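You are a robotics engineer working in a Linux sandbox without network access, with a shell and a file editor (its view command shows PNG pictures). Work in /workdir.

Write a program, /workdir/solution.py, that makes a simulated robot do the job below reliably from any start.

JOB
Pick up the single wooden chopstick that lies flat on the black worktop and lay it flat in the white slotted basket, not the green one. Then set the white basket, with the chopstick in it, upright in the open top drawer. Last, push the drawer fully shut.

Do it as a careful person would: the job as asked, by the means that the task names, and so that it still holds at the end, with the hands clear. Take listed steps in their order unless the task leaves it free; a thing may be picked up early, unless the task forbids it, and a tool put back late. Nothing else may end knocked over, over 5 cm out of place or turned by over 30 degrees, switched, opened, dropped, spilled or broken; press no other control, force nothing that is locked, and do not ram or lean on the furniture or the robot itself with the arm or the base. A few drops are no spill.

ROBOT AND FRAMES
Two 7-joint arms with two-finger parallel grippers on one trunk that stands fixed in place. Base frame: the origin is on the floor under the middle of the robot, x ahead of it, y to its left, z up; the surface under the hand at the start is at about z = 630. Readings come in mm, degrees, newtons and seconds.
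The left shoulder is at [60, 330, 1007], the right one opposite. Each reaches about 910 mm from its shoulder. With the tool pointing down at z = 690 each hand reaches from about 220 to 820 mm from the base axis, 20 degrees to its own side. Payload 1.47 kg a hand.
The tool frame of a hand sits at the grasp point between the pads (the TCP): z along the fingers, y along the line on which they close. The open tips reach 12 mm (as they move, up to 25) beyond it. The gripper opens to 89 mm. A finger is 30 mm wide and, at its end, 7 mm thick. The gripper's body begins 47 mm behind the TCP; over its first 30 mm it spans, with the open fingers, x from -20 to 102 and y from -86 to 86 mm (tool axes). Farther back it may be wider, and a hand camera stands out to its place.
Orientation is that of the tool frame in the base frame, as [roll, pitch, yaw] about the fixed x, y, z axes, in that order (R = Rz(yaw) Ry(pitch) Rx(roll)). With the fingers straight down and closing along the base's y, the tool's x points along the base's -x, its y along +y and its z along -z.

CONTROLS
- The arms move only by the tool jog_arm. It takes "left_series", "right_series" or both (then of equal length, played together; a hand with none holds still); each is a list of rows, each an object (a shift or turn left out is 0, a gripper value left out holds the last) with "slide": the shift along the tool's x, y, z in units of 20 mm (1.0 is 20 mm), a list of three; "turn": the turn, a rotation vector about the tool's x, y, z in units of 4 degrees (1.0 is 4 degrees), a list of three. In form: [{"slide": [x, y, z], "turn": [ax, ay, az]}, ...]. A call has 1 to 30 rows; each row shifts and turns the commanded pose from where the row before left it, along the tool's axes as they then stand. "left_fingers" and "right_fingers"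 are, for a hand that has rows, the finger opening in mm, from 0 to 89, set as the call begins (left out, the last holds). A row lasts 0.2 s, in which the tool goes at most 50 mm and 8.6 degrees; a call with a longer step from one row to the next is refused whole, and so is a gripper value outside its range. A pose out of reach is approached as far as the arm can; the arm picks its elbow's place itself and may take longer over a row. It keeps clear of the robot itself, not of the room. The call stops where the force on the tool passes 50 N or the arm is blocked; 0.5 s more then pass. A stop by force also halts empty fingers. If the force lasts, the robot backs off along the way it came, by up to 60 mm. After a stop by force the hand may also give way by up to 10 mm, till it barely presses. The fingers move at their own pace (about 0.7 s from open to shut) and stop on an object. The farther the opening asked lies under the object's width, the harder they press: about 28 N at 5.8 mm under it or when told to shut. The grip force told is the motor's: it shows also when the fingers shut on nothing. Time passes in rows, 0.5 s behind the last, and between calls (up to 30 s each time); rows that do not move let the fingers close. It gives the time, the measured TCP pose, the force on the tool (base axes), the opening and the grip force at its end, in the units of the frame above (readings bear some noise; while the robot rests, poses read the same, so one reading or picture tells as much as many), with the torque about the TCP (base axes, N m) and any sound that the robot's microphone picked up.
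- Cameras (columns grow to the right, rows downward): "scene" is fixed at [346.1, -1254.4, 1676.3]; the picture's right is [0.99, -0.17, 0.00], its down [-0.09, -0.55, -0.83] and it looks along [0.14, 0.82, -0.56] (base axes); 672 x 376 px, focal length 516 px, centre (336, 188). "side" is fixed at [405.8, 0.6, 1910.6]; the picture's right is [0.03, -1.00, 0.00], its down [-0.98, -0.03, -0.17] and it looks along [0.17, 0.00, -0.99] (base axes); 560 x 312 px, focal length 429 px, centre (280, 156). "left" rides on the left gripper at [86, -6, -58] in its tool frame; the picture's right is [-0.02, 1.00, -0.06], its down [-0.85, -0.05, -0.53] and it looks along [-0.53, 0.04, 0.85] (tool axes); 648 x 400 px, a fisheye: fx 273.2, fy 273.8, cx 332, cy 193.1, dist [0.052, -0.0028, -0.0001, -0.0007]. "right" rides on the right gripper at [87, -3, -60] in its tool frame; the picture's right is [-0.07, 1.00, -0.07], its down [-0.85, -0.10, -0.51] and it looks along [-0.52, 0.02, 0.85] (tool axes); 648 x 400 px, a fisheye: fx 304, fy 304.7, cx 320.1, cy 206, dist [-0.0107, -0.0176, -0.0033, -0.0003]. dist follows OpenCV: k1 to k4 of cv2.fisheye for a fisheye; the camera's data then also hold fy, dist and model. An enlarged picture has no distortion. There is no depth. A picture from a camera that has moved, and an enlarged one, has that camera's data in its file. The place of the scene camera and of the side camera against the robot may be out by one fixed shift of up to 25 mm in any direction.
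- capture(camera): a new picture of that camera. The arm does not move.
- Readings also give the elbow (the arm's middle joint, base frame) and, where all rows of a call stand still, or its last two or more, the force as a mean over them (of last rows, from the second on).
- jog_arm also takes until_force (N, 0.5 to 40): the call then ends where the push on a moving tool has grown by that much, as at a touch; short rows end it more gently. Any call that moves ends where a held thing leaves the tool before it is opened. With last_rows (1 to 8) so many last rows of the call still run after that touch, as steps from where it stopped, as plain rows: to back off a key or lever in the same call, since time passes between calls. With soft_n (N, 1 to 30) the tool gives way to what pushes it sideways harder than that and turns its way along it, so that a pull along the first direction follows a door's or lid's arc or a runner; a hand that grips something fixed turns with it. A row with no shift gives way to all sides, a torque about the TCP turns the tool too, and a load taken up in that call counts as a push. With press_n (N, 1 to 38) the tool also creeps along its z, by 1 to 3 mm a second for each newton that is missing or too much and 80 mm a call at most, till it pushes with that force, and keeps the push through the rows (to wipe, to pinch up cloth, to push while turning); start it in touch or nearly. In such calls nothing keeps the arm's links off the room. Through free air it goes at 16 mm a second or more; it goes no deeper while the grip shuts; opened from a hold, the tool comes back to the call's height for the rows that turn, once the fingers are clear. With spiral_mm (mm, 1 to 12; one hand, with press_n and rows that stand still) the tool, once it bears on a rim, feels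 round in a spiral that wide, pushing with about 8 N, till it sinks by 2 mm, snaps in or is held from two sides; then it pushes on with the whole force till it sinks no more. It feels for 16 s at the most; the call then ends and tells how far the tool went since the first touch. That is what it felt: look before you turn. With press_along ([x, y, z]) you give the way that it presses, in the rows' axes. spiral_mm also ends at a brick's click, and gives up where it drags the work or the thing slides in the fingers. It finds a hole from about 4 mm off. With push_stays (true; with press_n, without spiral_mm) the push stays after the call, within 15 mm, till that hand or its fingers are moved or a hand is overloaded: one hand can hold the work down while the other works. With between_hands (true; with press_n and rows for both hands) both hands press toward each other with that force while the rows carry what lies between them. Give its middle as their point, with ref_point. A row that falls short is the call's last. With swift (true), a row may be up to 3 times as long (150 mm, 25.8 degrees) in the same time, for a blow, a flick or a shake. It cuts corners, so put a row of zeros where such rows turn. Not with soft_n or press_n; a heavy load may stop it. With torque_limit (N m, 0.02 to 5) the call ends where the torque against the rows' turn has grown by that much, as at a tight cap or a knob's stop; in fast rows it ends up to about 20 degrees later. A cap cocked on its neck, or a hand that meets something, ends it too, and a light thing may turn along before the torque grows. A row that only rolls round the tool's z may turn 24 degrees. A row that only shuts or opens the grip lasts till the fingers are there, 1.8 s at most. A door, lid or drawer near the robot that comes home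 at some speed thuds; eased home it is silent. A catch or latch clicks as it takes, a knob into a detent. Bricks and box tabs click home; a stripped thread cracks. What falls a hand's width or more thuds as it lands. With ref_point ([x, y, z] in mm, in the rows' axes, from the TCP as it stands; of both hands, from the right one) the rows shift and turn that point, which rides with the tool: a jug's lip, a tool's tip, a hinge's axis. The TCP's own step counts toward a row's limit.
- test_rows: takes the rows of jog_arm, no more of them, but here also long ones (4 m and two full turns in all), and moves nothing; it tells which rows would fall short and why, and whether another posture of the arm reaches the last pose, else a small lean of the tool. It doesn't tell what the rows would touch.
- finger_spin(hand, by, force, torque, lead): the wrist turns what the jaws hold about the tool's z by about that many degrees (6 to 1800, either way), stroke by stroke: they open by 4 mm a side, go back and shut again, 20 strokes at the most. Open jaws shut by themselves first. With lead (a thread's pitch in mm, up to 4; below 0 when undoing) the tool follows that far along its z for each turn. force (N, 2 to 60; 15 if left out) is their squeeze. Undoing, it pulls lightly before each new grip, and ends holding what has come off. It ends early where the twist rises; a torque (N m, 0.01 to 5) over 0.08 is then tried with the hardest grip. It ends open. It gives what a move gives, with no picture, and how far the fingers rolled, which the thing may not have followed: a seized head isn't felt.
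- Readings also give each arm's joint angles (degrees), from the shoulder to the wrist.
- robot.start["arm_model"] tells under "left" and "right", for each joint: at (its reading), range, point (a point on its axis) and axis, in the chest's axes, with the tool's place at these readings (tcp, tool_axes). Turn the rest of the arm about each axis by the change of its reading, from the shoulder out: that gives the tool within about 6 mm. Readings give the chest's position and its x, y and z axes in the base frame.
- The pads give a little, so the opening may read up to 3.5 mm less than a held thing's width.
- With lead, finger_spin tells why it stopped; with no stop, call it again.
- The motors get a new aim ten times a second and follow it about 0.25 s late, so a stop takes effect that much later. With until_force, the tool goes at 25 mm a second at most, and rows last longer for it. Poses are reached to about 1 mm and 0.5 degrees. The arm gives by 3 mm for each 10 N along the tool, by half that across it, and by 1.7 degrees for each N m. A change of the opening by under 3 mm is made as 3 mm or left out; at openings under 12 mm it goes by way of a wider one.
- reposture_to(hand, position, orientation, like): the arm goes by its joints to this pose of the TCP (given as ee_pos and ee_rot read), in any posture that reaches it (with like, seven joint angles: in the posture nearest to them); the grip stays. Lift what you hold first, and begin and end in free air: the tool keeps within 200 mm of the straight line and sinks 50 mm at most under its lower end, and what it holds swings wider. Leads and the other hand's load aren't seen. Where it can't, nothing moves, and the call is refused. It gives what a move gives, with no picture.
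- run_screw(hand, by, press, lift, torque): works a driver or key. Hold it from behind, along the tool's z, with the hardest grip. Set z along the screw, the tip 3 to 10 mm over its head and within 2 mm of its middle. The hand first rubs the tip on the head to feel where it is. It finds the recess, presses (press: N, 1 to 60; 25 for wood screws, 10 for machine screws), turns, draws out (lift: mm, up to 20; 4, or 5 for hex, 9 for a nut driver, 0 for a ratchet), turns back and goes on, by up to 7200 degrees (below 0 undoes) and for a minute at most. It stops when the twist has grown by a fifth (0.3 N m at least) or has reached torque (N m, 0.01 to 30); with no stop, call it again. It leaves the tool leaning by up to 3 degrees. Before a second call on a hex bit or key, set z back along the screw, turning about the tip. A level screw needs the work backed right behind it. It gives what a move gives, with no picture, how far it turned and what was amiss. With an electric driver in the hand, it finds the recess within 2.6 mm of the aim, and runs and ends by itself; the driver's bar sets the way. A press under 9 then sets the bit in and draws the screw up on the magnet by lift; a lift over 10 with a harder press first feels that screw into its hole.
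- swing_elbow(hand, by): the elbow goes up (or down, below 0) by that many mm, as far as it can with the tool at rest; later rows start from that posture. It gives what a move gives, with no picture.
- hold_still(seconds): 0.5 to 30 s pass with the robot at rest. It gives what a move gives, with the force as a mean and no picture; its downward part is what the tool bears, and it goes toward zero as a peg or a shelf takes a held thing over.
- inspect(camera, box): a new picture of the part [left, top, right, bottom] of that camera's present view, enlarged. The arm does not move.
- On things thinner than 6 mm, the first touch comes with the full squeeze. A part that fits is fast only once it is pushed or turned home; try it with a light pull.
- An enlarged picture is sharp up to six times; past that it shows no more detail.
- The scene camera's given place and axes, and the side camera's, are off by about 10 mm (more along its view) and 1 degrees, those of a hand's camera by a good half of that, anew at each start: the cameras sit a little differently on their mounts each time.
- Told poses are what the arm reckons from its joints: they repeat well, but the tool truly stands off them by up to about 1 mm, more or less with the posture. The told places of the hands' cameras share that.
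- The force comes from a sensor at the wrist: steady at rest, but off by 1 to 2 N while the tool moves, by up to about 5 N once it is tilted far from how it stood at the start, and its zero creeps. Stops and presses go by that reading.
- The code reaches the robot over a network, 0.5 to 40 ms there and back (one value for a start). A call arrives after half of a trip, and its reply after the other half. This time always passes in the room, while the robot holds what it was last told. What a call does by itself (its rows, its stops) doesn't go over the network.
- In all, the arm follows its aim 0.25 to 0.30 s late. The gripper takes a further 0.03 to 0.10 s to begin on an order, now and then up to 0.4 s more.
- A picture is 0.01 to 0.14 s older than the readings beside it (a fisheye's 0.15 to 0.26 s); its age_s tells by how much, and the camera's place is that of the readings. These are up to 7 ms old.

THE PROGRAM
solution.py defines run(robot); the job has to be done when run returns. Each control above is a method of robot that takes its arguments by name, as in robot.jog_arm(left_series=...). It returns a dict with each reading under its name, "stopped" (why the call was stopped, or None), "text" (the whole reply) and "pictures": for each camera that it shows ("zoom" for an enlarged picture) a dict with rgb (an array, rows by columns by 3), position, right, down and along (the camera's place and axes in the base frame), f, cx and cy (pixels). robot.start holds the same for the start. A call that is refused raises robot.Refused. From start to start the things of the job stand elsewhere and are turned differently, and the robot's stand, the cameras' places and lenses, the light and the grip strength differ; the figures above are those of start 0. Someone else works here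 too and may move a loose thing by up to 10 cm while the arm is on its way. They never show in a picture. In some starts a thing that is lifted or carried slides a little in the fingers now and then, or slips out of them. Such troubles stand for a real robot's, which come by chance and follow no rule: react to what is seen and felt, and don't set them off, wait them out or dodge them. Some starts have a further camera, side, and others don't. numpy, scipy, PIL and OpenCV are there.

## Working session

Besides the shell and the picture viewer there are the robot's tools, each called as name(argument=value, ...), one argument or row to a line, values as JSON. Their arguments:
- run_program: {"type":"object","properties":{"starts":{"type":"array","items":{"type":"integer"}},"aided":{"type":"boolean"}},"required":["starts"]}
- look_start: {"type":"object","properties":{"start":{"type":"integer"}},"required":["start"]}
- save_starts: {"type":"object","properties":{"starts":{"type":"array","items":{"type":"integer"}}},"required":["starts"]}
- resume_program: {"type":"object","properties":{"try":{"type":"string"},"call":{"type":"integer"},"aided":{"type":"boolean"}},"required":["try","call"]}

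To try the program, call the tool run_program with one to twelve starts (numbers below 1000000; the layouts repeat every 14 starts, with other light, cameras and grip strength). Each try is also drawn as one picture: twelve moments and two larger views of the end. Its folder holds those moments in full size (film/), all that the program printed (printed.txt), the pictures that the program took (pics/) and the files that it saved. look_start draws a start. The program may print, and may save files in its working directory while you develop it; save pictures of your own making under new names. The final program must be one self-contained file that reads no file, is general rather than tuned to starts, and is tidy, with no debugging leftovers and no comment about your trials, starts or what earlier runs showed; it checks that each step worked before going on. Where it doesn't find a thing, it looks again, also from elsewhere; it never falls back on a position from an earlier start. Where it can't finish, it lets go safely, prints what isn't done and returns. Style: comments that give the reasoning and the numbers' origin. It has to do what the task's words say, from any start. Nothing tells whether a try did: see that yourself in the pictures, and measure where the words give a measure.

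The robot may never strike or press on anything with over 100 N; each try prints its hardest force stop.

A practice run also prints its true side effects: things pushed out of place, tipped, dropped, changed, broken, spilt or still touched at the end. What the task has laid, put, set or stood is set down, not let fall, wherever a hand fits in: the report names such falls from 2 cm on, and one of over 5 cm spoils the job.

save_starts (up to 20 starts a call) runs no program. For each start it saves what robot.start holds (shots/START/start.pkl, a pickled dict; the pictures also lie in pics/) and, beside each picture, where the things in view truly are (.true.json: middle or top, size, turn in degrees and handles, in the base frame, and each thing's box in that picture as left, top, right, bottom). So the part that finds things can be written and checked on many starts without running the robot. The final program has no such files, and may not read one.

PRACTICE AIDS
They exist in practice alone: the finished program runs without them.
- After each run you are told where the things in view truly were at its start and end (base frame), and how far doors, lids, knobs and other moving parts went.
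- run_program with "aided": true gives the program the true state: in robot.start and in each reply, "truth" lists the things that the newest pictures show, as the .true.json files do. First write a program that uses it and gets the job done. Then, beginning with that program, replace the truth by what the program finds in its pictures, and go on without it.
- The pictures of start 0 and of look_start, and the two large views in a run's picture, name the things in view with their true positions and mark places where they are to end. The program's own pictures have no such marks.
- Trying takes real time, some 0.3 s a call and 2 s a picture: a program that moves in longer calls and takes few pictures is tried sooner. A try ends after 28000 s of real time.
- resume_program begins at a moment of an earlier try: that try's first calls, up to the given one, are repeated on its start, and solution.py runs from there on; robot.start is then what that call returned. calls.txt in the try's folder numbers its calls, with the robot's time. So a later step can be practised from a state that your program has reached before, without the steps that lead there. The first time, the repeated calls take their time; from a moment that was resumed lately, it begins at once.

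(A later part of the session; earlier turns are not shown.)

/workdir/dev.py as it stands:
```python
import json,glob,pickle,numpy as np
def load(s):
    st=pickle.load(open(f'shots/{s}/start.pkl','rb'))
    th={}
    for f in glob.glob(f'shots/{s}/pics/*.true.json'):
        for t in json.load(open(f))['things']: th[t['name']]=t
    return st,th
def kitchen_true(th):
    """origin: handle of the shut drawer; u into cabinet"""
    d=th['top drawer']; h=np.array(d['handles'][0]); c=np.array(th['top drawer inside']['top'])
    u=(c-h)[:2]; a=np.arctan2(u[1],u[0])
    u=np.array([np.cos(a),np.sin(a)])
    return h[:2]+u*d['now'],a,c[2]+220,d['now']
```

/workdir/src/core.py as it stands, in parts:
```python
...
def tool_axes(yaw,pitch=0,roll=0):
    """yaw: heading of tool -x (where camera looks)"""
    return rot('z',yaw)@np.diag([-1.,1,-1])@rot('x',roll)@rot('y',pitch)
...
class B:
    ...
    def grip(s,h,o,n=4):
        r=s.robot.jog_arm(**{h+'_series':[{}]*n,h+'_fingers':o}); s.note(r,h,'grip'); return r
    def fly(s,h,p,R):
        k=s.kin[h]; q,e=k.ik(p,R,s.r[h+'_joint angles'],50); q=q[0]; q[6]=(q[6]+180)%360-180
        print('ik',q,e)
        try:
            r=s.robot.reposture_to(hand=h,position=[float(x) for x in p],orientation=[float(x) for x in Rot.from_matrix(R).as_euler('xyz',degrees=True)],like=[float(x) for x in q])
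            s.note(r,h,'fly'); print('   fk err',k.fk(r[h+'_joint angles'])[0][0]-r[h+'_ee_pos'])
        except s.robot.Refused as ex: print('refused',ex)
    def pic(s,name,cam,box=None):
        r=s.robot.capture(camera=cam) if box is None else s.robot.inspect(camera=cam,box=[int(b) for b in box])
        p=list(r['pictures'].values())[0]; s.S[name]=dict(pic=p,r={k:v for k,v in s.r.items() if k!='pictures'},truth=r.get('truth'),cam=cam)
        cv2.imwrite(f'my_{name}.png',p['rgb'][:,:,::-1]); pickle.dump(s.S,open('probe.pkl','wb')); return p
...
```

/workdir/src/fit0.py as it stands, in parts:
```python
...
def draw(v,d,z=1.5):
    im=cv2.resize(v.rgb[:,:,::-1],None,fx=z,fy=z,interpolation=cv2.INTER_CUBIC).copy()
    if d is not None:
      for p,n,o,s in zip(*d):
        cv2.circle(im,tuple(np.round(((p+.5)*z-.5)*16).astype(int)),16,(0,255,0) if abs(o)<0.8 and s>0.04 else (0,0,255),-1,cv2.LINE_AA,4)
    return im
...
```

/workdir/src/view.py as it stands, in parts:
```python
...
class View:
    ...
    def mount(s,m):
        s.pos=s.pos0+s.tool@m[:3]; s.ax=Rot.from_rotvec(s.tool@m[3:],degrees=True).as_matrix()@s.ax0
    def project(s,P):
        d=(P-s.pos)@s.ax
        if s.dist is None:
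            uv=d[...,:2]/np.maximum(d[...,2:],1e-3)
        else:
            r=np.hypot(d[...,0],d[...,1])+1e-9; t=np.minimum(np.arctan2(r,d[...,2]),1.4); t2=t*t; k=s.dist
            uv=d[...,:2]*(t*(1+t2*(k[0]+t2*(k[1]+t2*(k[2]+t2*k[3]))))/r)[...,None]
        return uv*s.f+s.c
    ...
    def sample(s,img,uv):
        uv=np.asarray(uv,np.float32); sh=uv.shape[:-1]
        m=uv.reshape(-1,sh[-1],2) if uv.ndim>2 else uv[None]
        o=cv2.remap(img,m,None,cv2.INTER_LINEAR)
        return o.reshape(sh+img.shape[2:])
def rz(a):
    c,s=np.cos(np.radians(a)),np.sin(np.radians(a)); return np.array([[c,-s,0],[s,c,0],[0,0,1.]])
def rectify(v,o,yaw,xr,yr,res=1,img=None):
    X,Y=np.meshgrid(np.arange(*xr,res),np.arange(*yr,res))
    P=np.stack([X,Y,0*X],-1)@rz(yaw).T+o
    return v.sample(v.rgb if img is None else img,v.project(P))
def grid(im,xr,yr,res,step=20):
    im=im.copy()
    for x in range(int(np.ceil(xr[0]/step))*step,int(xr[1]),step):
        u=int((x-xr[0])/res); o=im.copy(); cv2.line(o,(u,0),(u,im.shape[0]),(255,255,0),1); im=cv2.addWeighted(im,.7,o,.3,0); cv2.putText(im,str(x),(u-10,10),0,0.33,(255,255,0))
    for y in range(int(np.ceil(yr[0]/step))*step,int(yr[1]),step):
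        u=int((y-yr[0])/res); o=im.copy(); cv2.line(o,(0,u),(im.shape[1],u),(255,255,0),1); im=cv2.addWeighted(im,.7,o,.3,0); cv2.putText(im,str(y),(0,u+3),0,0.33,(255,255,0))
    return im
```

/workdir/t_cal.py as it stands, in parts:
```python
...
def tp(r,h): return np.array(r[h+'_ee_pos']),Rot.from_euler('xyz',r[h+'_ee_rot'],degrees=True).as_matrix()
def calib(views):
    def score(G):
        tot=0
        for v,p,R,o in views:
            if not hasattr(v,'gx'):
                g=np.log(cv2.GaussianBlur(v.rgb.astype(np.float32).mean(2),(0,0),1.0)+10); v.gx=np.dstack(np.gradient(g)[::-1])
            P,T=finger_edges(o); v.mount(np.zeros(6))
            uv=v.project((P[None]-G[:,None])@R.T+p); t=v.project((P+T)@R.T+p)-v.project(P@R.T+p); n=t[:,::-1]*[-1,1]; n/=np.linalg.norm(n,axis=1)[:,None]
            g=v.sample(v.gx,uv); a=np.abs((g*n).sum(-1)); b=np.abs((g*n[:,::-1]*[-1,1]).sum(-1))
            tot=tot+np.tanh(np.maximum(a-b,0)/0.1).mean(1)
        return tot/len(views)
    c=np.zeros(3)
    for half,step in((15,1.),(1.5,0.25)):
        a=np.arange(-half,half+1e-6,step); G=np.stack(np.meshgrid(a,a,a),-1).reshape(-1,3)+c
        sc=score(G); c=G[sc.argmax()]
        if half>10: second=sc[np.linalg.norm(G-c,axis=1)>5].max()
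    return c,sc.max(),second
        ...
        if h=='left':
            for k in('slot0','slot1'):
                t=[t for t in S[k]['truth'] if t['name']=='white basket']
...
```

View /workdir/viz/a.png

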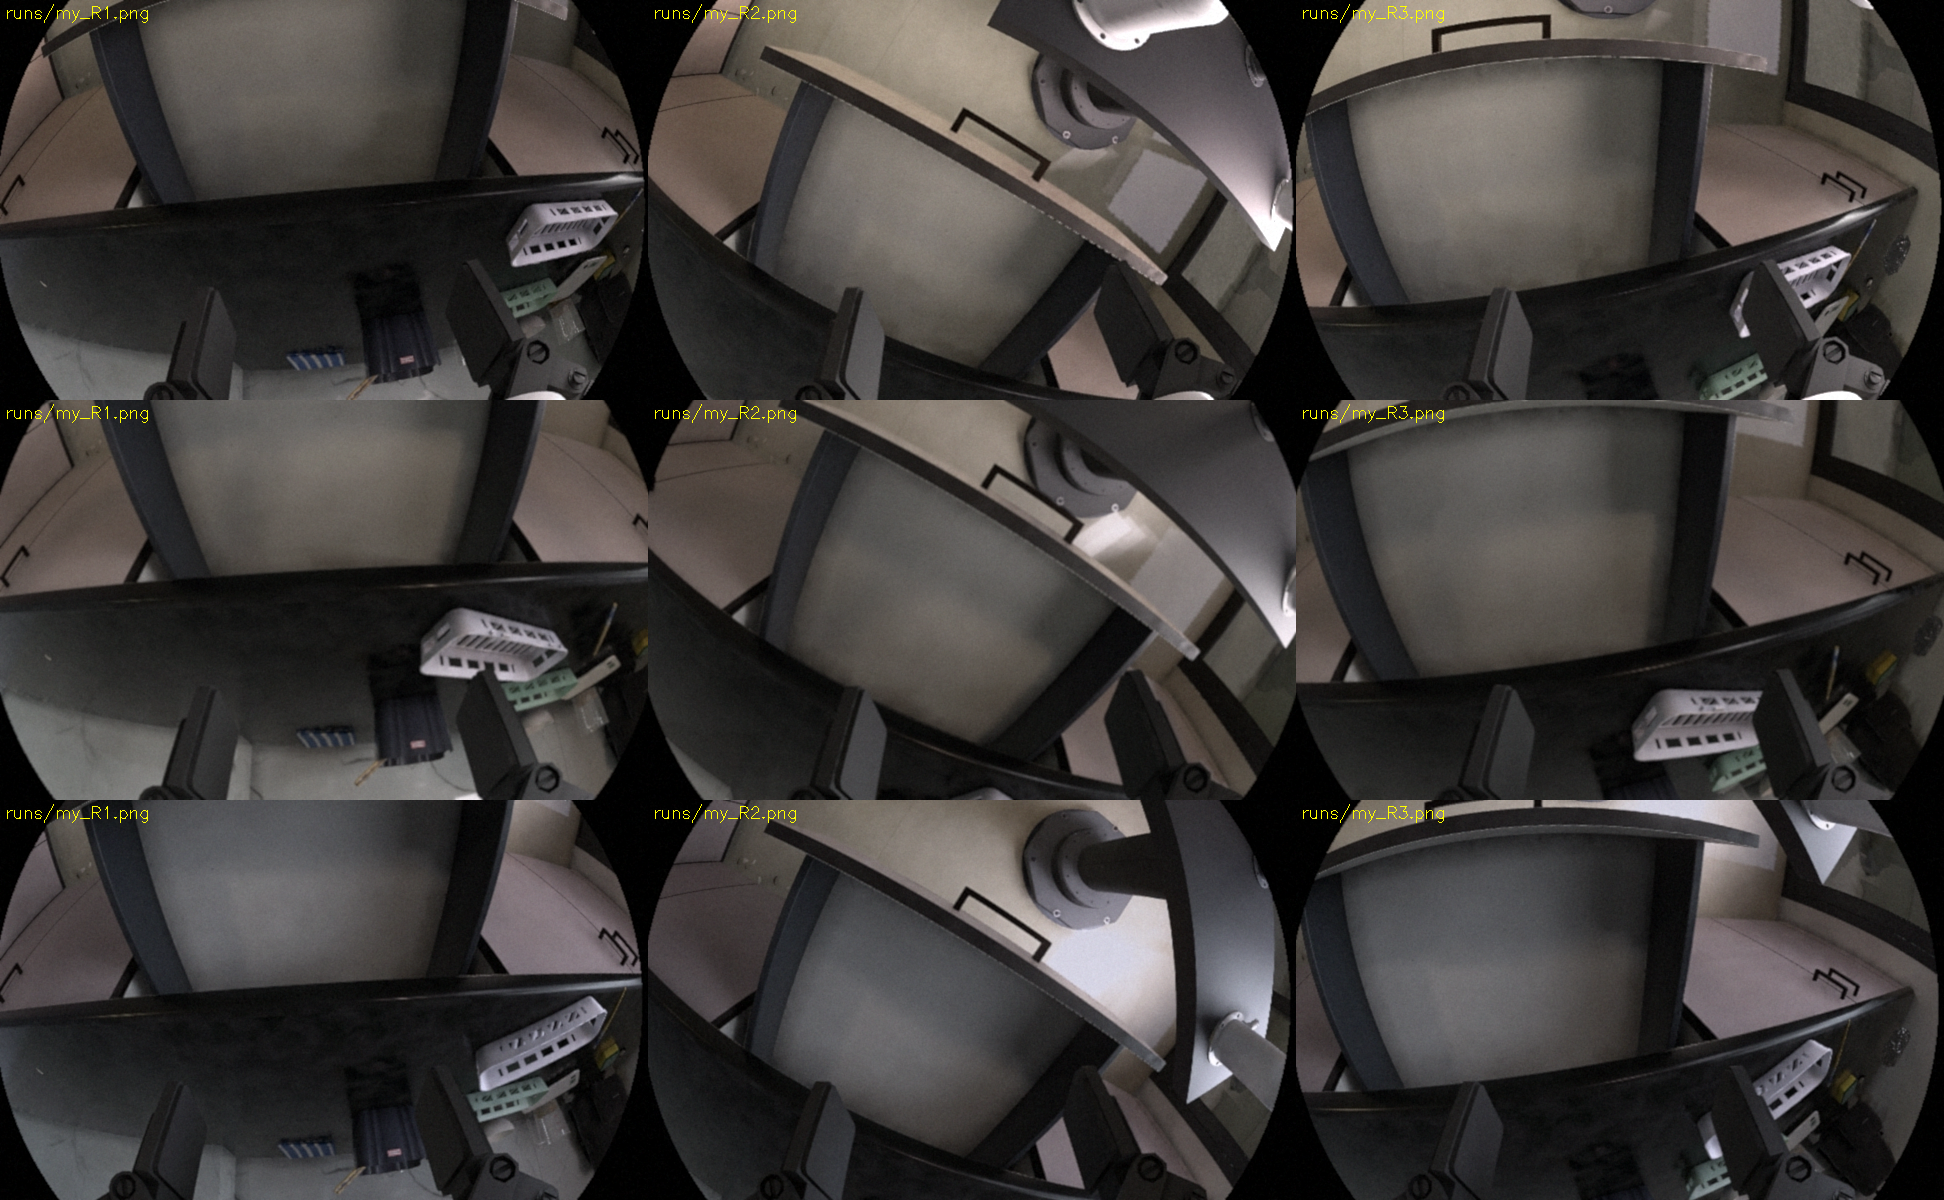

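View /workdir/start0/pics/000_scene.png

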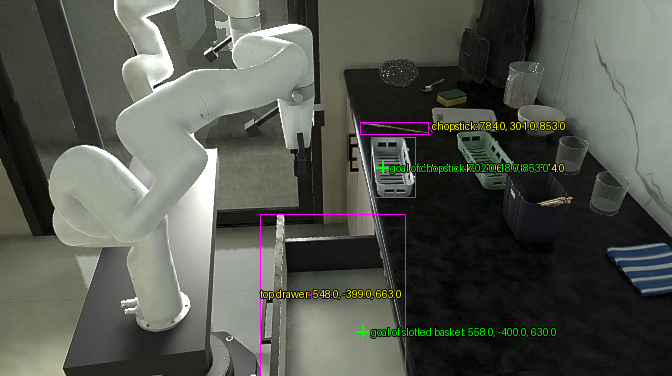

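```bash
cd /workdir; sed -i 's/for half,step in((15,1.),(1.5,0.25)):/for half,step in((21,1.5),(2,0.5),(0.5,0.25)):/' t_cal.py; sed -i "s/for k in('slot0','slot1'):/for k in():/" t_cal.py; time python t_cal.py; python - <<'E'
import pickle,json
from dev import *
st,th=load(0)
for k in th: print(k,th[k])
E
```

```text
0 left [-0.2 -3.5 -7.5] 0.77 | [-0.8 -3.5 -8. ] 0.72 0.44 
0 right [ 0.5 -5.  -1.8] 0.76 | [ 0.5 -4.8 -1.5] 0.68 0.45 
1 left [-6.5  9.   4.5] 0.6 | [-6.5  9.   4.8] 0.69 0.43 
1 right [-12.    0.2  16.8] 0.78 | [-12.    0.2  17. ] 0.82 0.46 
2 left [-3.   4.5 -4.2] 0.64 | [-3.2  4.5 -4. ] 0.67 0.38 
2 right [-3.8 -4.5 -6. ] 0.82 | [-3.8 -4.2 -6. ] 0.84 0.46 
3 left [-1. -6. -7.] 0.84 | [-1.  -6.  -7.2] 0.74 0.43 
3 right [ 2.8 -1.   5.8] 0.72 | [ 2.8 -1.   6. ] 0.8 0.46 
5 left [-0.5  5.2  1.2] 0.54 | [-0.5  5.2  1.5] 0.59 0.35 
5 right [ 0.8 -5.  -2.8] 0.62 | [ 0.8 -5.  -2.5] 0.6 0.38 
6 left [ 4.5  0.5 -9. ] 0.82 | [ 4.5  0.5 -9. ] 0.68 0.44 
6 right [ 2.2  0.  -9.5] 0.65 | [ 2.2  0.  -9.5] 0.71 0.46 
7 left [ 1.2 -2.5  4.2] 0.59 | [ 1.  -2.8  4.2] 0.59 0.35 
7 right [ 1.2 -1.   5.2] 0.72 | [ 1.2 -1.2  6. ] 0.75 0.42 
8 left [ 0.   0.8 -4.5] 0.87 | [ 0.   1.  -4.5] 0.77 0.44 
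8 right [ -5.   -2.8 -10.5] 0.75 | [ -5.2  -3.  -10.2] 0.72 0.41 
9 left [-4.8 -1.2  1.5] 0.59 | [-4.5 -1.   2.2] 0.61 0.48 
9 right [-2.  -1.2  0.8] 0.6 | [-2.  -1.5  0.5] 0.7 0.37 
10 left [ 3.  -3.5 -3. ] 0.62 | [ 3.2 -3.5 -3. ] 0.7 0.46 
10 right [ 0.8 10.8 11. ] 0.63 | [ 0.8 10.8 10.8] 0.77 0.49 
11 left [ 0.2  1.  -0.2] 0.61 | [ 0.2  1.  -0.2] 0.68 0.44 
11 right [-5.8  1.   4. ] 0.51 | [-5.5  1.2  4.5] 0.6 0.47 
12 left [-3.   3.5 -2.5] 0.79 | [-3.   3.2 -2.5] 0.62 0.38 
12 right [-6.5  4.2  4.2] 0.71 | [-6.8  4.   4.5] 0.69 0.43 
chopstick {'name': 'chopstick', 'centre': [784.0, 301.0, 853.0], 'size': [240.0, 7.0, 7.0], 'yaw': -28.0, 'tilt': 6, 'foot_top_z': [848.0, 858.0], 'box': [406, 295, 442, 327]}
white basket {'name': 'white basket', 'top': [702.0, 18.0, 853.0], 'size': [254.0, 82.0], 'yaw': -99.0}
slotted basket {'name': 'slotted basket', 'centre': [706.0, 18.0, 874.0], 'size': [277.0, 111.0, 48.0], 'yaw': -99.0, 'tilt': 0, 'foot_top_z': [850.0, 898.0], 'box': [247, 273, 391, 323]}
top drawer inside {'name': 'top drawer inside', 'top': [558.0, -400.0, 630.0], 'size': [490.0, 380.0], 'yaw': -96.0}
top drawer {'name': 'top drawer', 'centre': [548.0, -399.0, 663.0], 'handles': [[295.0, -375.0, 717.0]], 'moves': 'slides', 'axis': [-1.0, 0.1, 0.0], 'now': 280.0, 'shut_open': [0.0, 420.0], 'box': [9, 77, 274, 251]}
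real	0m11.205s
user	0m10.797s
sys	0m0.792s
```

```bash
cd /workdir; cat > pv.py <<'E'
import sys; sys.path.insert(0,'src')
from fit0 import *; import pickle,glob
from dev import *
from t_cal import tp
CAL=pickle.load(open('cal004.pkl','rb'))
def views(s):
    st,th=load(s); S=pickle.load(open(f'runs/004_start{s}/probe.pkl','rb'))
    out={}
    for h in('left','right'):
        v=View(st['pictures'][h],tp(st,h)[1]); v.m=np.r_[CAL[s,h],0,0,0]; v.mount(v.m); out[h[0].upper()+'0']=v
    for k,d in S.items():
        h=d['cam']; v=View(d['pic'],tp(d['r'],h)[1]); v.m=np.r_[CAL[s,h],0,0,0]; v.mount(v.m); out[k]=v
    for h in('scene','side'): out[h]=View(st['pictures'][h])
    return out,th
def gam(im): return (255*(im/255.)**0.55).astype(np.uint8)
E
python - <<'E'
from pv import *
V,th=views(9); o,a,zt,op=kitchen_true(th); print(o,a,zt,op)
ims=[]
for z in (0,-45):
  row=[]
  for k in('R0','R2','R3'):
    xr=(-380,120);yr=(-350,350)
    im=rectify(V[k],np.r_[o,zt+z],np.degrees(a),xr,yr,0.8); row.append(grid(gam(im),xr,yr,0.8,50))
    print(k,(V[k].pos-np.r_[o,zt])@rz(np.degrees(a)))
  ims.append(np.hstack(row))
cv2.imwrite('viz/a.png',np.vstack(ims)[:,:,::-1])
E
```

```text
[683.7 171. ] 0.6623667948149552 843.0 304.0
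R0 [-447.7  162.1  382.2]
R2 [-295.9  -81.7  253. ]
R3 [-236.7   40.   228.3]
R0 [-447.7  162.1  382.2]
R2 [-295.9  -81.7  253. ]
R3 [-236.7   40.   228.3]
```

View /workdir/viz/a.png

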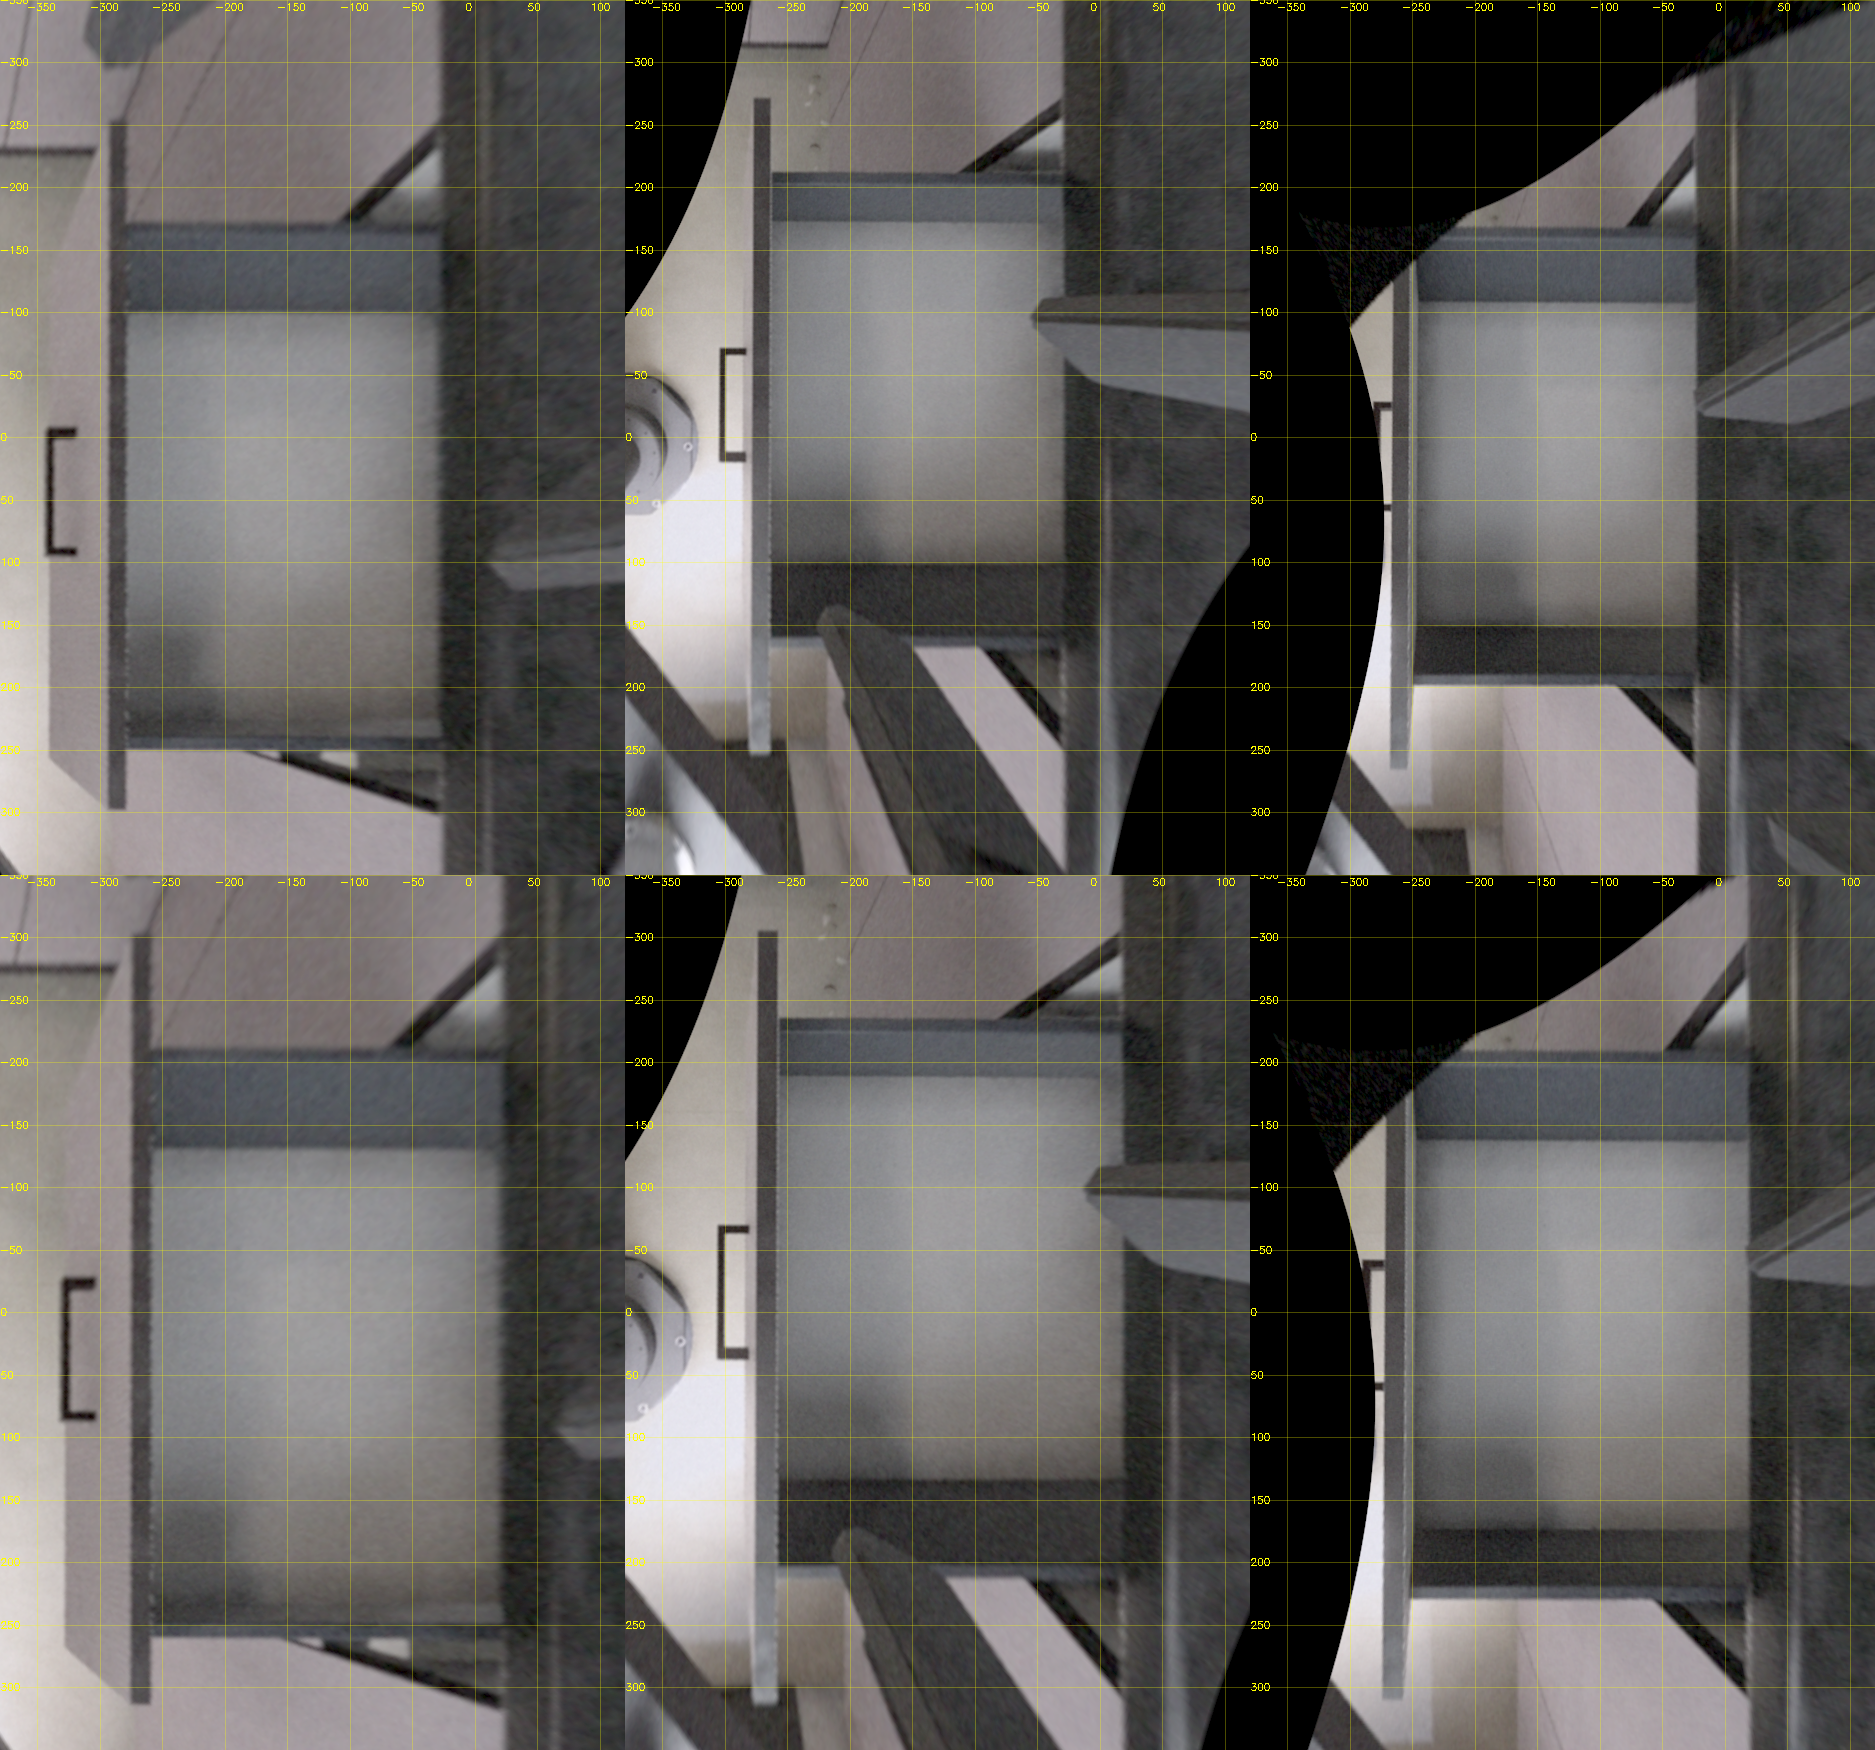

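```bash
cd /workdir; cat > t_kit.py <<'E'
from pv import *
np.set_printoptions(precision=1,suppress=True,linewidth=200)
names='ue ze uo ui zp wp wi wo zs hw hb'.split()
def kitchen(x,cam):
    px,py,pz,yaw,op,ue,ze,uo,ui,zp,wp,wi,wo,zs,hw,hb=x[:16]
    R=rz(yaw); o=np.array([px,py,pz]); c=(cam-o)@R
    E=[]
    def line(a,b,n,bright): 
        a=np.array(a,float);b=np.array(b,float)
        for t in np.linspace(0,1,n): E.append(np.r_[a+t*(b-a),(b-a)/np.linalg.norm(b-a),bright])
    line([ue,-600,-ze],[ue,-330,-ze],15,[-1,0,0]);line([ue,-150,-ze],[ue,150,-ze],15,[-1,0,0]);line([ue,330,-ze],[ue,800,-ze],20,[-1,0,0])
    line([uo-op,-290,-zp],[uo-op,290,-zp],30,[0,0,0]);line([ui-op,-290,-zp],[ui-op,290,-zp],30,[0,0,0])
    for s in(1,-1):
        line([uo-op+4,s*wp,-zp],[ui-op-4,s*wp,-zp],5,[0,0,0])
        line([-150,s*wi,-220],[60,s*wi,-220],15,[0,-s,0])
        line([-170,s*wo,-zs],[-50,s*wo,-zs],15,[0,s,0])
        line([-op,s*hw,-133],[-op+15,s*hw,-133],4,[0,s,0])
    line([-op-hb,-50,-133],[-op-hb,50,-133],10,[-1,0,0])
    E=np.array(E); P=E[:,:3]
    vis=np.ones(len(P),bool)
    return P@R.T+o,E[:,3:6]@R.T,E[:,6:]@R.T,vis
if __name__=='__main__':
  Y=[]
  for s in (0,1,3,6,7,8,9,10,11,12):
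    V,th=views(s); o,a,zt,op=kitchen_true(th)
    obs=[]
    for k in('R0','Rcal','R1','R2','R3'):
        v=V[k]
        def fn(x,v=v):
            v.mount(v.m+x[16:]); return kitchen(x,v.pos)
        obs.append((v,fn))
    x=[*o,zt,np.degrees(a),op, 15,40,31,48,45,308,245,256,110,66,5, 0,0,0,0,0,0]
    y,dbg,sd=fit(obs,x,[1,1,0,.2,0]+[10]*11+[1,1,1,.6,.6,.6],(8,6,6,4,4,3,2,2)); print(s,(y-x)[:4],y[5:]); Y.append(y[5:16])
    if s==9: cv2.imwrite('viz/a.png',np.vstack([np.hstack([draw(v,d) for (v,_),d in list(zip(obs,dbg))[i:i+2]]) for i in(0,3)]))
  print(dict(zip(names,np.median(Y,0).round(1))))
E
python t_kit.py
```

```text
0 [ 0.1 -0.3  0.  -0.4] [ 14.2  33.2  33.8  50.3  52.8 316.1 256.5 271.  106.4  69.8   0.1  -0.8  -0.8  -0.4   0.2  -0.1  -0.3]
1 [ 0.   0.2  0.  -0. ] [ 12.8  32.8  31.6  48.3  50.8 315.2 256.7 270.7 105.1  69.9   2.    1.7   1.    0.5   0.1  -0.4   0.3]
3 [-0.1 -0.6  0.   0. ] [ 11.7  34.   29.3  45.3  46.8 312.1 257.2 272.4 107.   68.9   5.    2.1   0.8  -1.6  -0.3  -0.6   0.3]
6 [-0.  -0.1  0.   0. ] [ 15.6  37.6  28.7  45.2  47.7 313.7 257.7 272.7 105.9  70.3   5.7   2.    0.2  -3.   -0.1  -0.1  -0.2]
7 [ 0.  -1.3  0.  -0.1] [ 20.8  43.8  29.7  46.8  50.6 315.  256.8 271.8 105.8  70.    4.8   2.1   0.7  -1.2   0.2  -0.3  -0. ]
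8 [-0.1 -1.   0.   0.1] [ 15.6  40.2  29.9  46.5  51.1 313.5 255.7 270.6 106.6  69.5   4.6   1.7   1.1  -0.5   0.2   0.1   0.6]
9 [-0.1  0.1  0.   0. ] [ 20.   45.9  28.5  44.9  51.2 313.5 255.4 271.7 108.8  70.    6.3   2.2   1.4   0.5   0.4  -0.1   0.2]
10 [ 0.1  0.1  0.  -0.1] [ 24.8  47.   30.5  47.3  50.3 314.7 256.6 272.8 107.8  69.6   4.    1.4   0.1  -1.5   0.1  -0.2  -0.6]
11 [ 0.1 -1.2  0.  -0.5] [ 21.8  42.2  33.   50.1  55.7 320.  257.1 272.3 106.2  71.4   1.9   0.3  -0.2  -1.1   0.5  -0.3  -0. ]
12 [-0.  -1.4  0.  -0. ] [ 17.6  40.7  29.   45.6  48.4 314.4 257.3 272.  105.3  70.    5.1   1.9   0.   -1.9   0.3  -0.5   0.2]
{'ue': np.float64(16.6), 'ze': np.float64(40.5), 'uo': np.float64(29.8), 'ui': np.float64(46.7), 'zp': np.float64(50.7), 'wp': np.float64(314.5), 'wi': np.float64(256.7), 'wo': np.float64(271.9), 'zs': np.float64(106.3), 'hw': np.float64(69.9), 'hb': np.float64(4.7)}
```

View /workdir/viz/a.png

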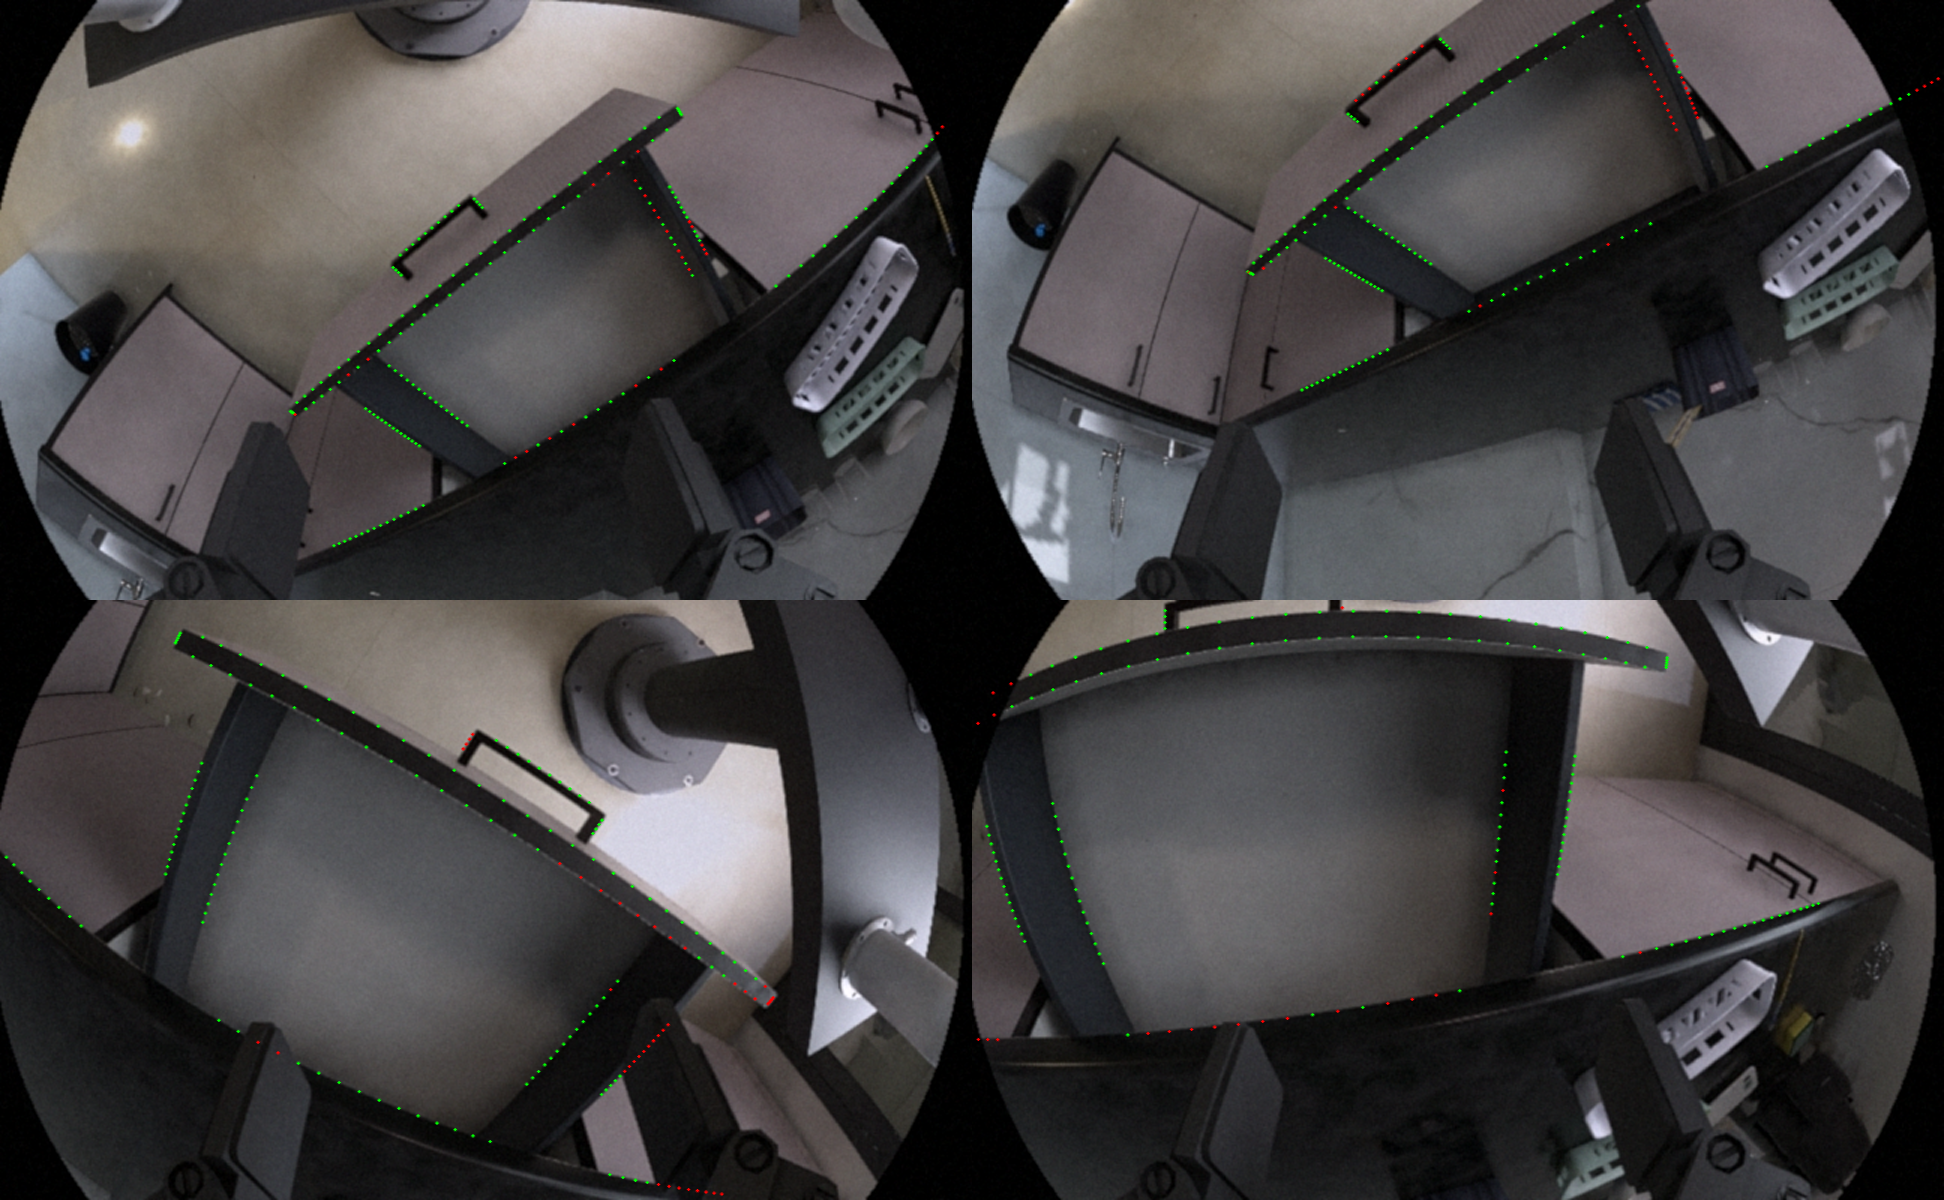

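```bash
cd /workdir; python - <<'E'
from pv import *
S=pickle.load(open('runs/003_start4/probe.pkl','rb'))
print({k:(d['cam'],d['r']['left_opening'],d['r']['right_opening']) for k,d in S.items()})
ims=[]
for k in ('g0','g25','g89','gs'):
    d=S[k]; v=View(d['pic']); 
    for h in ('left',):
        p,R=tp(d['r'],h); print(k,h,(v.pos-p)@R, v.rgb.shape)
        c=(v.pos-p)@R
        a=np.arange(-150,150,0.6); b=np.arange(-330,50,0.6); A,Bz=np.meshgrid(a,b)
        P=np.stack([0*A,A,Bz],-1) if abs(c[0])>abs(c[1]) else np.stack([A,0*A,Bz],-1)
        ims.append(grid(gam(v.sample(v.rgb,v.project(P@R.T+p))),(-150,150),(-330,50),0.6,25))
cv2.imwrite('viz/a.png',np.hstack(ims)[:,:,::-1])
E
```

```text
{'g0': ('scene', 0.0, 88.9), 'f0': ('left', 0.0, 88.9), 'g25': ('scene', 25.0, 88.9), 'f25': ('left', 25.0, 88.9), 'g89': ('scene', 88.9, 88.9), 'f89': ('left', 88.9, 88.9), 'gs': ('scene', 88.9, 88.9), 'b0': ('left', 88.9, 88.9), 'bz0': ('left', 88.9, 88.9), 'b1': ('left', 88.9, 88.9), 'bz1': ('left', 88.9, 88.9), 'b2': ('left', 88.9, 88.9), 'bz2': ('left', 88.9, 88.9), 'b3': ('left', 88.9, 88.9), 'bz3': ('left', 88.9, 88.9), 'b4': ('left', 88.9, 88.9), 'bz4': ('left', 88.9, 88.9), 'b5': ('left', 88.9, 88.9), 'bz5': ('left', 88.9, 88.9)}
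g0 left [  139.1 -1069.9  -506.9] (376, 672, 3)
g25 left [  139.1 -1070.8  -505. ] (376, 672, 3)
g89 left [  139.1 -1070.8  -505. ] (376, 672, 3)
gs left [-693.8 -831.2 -501.6] (376, 672, 3)
```

View /workdir/viz/a.png

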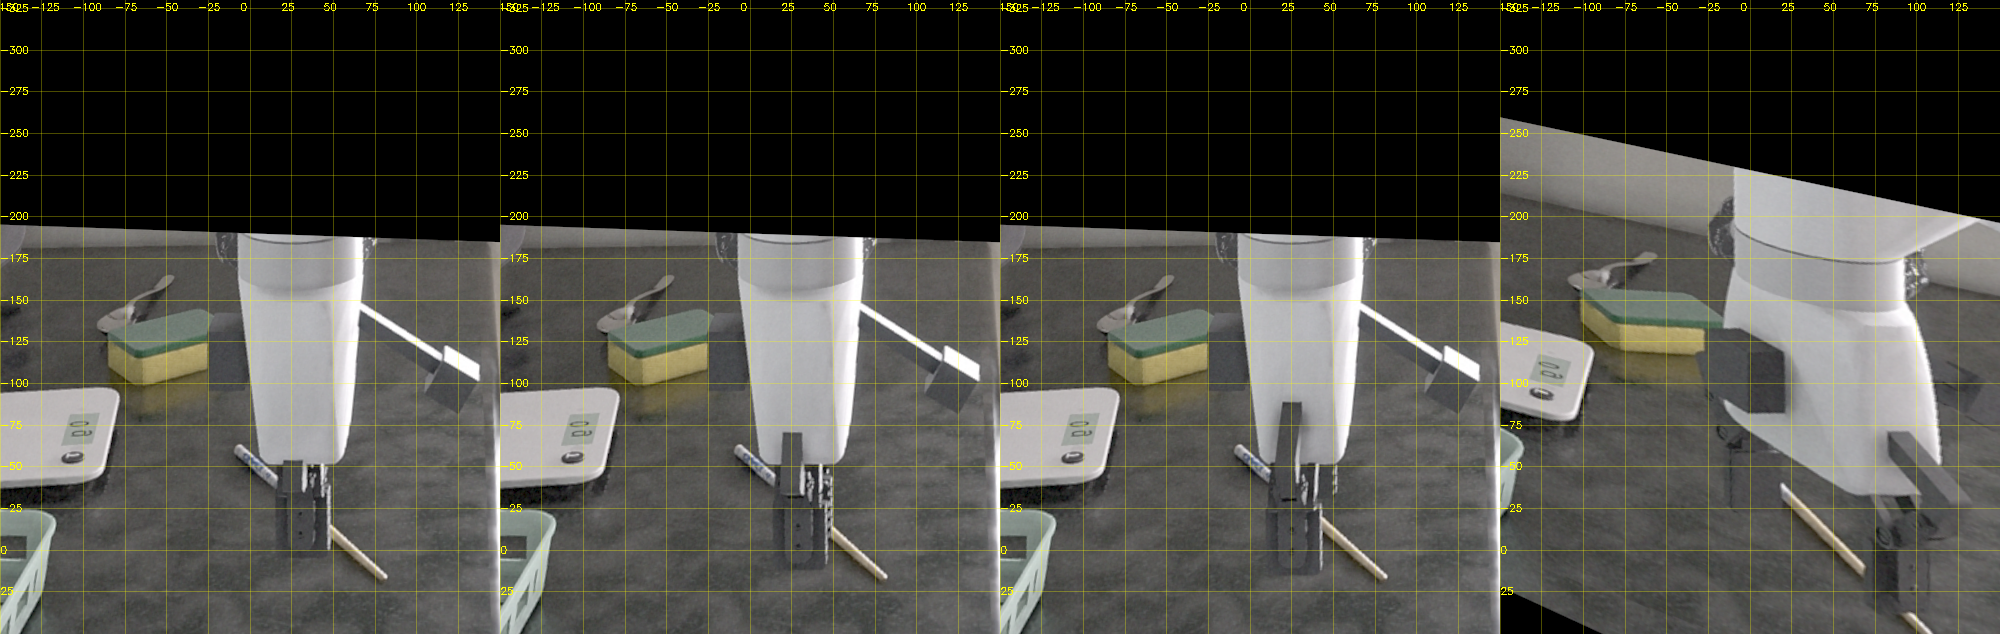

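```bash
cd /workdir; cat src/core.py - > solution.py <<'E'
def run(robot):
    import builtins
    log=open('log.txt','w'); globals()['print']=lambda *a,**k: builtins.print(*a,**k,file=log,flush=True)
    b=B(robot)
    b.fly('left',np.array([420,130,1020.]),tool_axes(-90))
    b.fly('right',np.array([420,-200,1180.]),tool_axes(90,55))
    for o in (2,22,40,89):
        b.grip('left',o); b.pic(f'o{o}','right'); b.pic(f'z{o}','right',[170,40,470,340])
E
```

```text
(no output)
```

run_program(
  starts=[0],
  aided=true,
)

```text
start 0: the program ran to its end; ended at 19 s after 14 calls; force stops 0; side effects: none; picture: runs/005_start0/film.png
truly, at the start (base frame, mm): chopstick middle [784.0, 301.0, 853.0], turned -28.0 degrees; white basket top [702.0, 18.0, 853.0], turned -99.0 degrees; slotted basket middle [706.0, 18.0, 874.0], turned -99.0 degrees; top drawer inside top [558.0, -400.0, 630.0], turned -96.0 degrees; top drawer middle [548.0, -399.0, 663.0], slid to 280.0 (shut 0.0, open 420.0)
truly, at the end (base frame, mm): chopstick middle [784.0, 301.0, 853.0], turned -28.0 degrees; white basket top [702.0, 18.0, 853.0], turned -99.0 degrees; slotted basket middle [706.0, 18.0, 874.0], turned -99.0 degrees; top drawer inside top [558.0, -400.0, 630.0], turned -96.0 degrees; top drawer middle [548.0, -399.0, 663.0], slid to 280.0 (shut 0.0, open 420.0)
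truly, parts that move: top drawer slides from 0 (shut) to 420 (open) mm: 280 at the start, 280 to 280 on the way, 280 at the end
```

```bash
cd /workdir; cat runs/005_start0/log.txt | cut -c1-250; python - <<'E'
from pv import *
S=pickle.load(open('runs/005_start0/probe.pkl','rb'))
ims=[]
for k in ('o2','o22','o40','o89'):
    d=S[k]; v=View(d['pic'],tp(d['r'],'right')[1]); v.mount(np.r_[CAL[0,'right'],0,0,0])
    p,R=tp(d['r'],'left'); c=(v.pos-p)@R; print(c)
    a=np.arange(-150,150,0.6); b=np.arange(-380,50,0.6); A,Bz=np.meshgrid(a,b)
    P=np.stack([0*A,A,Bz],-1)
    ims.append(grid(gam(v.sample(v.rgb,v.project(P@R.T+p))),(-150,150),(-380,50),0.6,25))
cv2.imwrite('viz/a.png',np.hstack(ims)[:,:,::-1])
E
```

```text
ik [ 29.4 -12.7  -0.3 121.6  -0.1  71.1 119.1] [0.]
fly left t 5.7 [420.1, 130.5, 1020.5] [-180.0, 0.0, 90.1] F [-0.2, -0.1, -0.1] M [0.01, -0.04, 0.0] o 88.9 0.0 q [30.0, -12.7, -1.0, 121.6, -0.2, 71.2, 119.3] {}
   fk err [-0.1  0.6 -0.6]
ik [ 182.   -73.1  -48.8   83.1 -120.2  188.8  138.1] [0.]
fly right t 11.9 [419.7, -200.0, 1179.9] [-179.8, -55.0, -90.2] F [0.3, -0.4, -0.1] M [0.06, 0.07, -0.02] o 88.9 0.0 q [161.3, -24.0, -94.7, 83.6, -58.2, 140.9, 136.9] {}
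   fk err [-0.3  0.   0.4]
grip left t 13.8 [420.0, 130.4, 1020.5] [-180.0, 0.0, 90.0] F [-0.2, 0.2, -0.2] M [-0.02, -0.03, 0.0] o 1.3 0.1 q [30.1, -12.8, -0.9, 121.6, -0.2, 71.1, 119.2] {}
grip left t 15.7 [420.0, 130.4, 1020.5] [-180.0, 0.0, 90.0] F [-0.2, 0.0, -0.2] M [0.0, -0.03, 0.01] o 22.1 0.1 q [30.1, -12.8, -0.9, 121.6, -0.2, 71.1, 119.2] {}
grip left t 17.3 [420.0, 130.4, 1020.5] [-180.0, 0.0, 90.0] F [-0.1, 0.1, -0.2] M [-0.01, -0.02, 0.01] o 40.0 0.1 q [30.1, -12.8, -0.9, 121.6, -0.2, 71.1, 119.2] {}
grip left t 19.1 [420.0, 130.4, 1020.6] [-180.0, 0.0, 90.0] F [0.0, 0.3, -0.2] M [-0.04, 0.0, 0.0] o 88.4 0.1 q [30.1, -12.8, -0.9, 121.6, -0.2, 71.1, 119.2] {}
[-330.6    6.8 -266.9]
[-330.7    6.9 -266.9]
[-330.7    6.9 -266.9]
[-330.6    6.8 -266.8]
```

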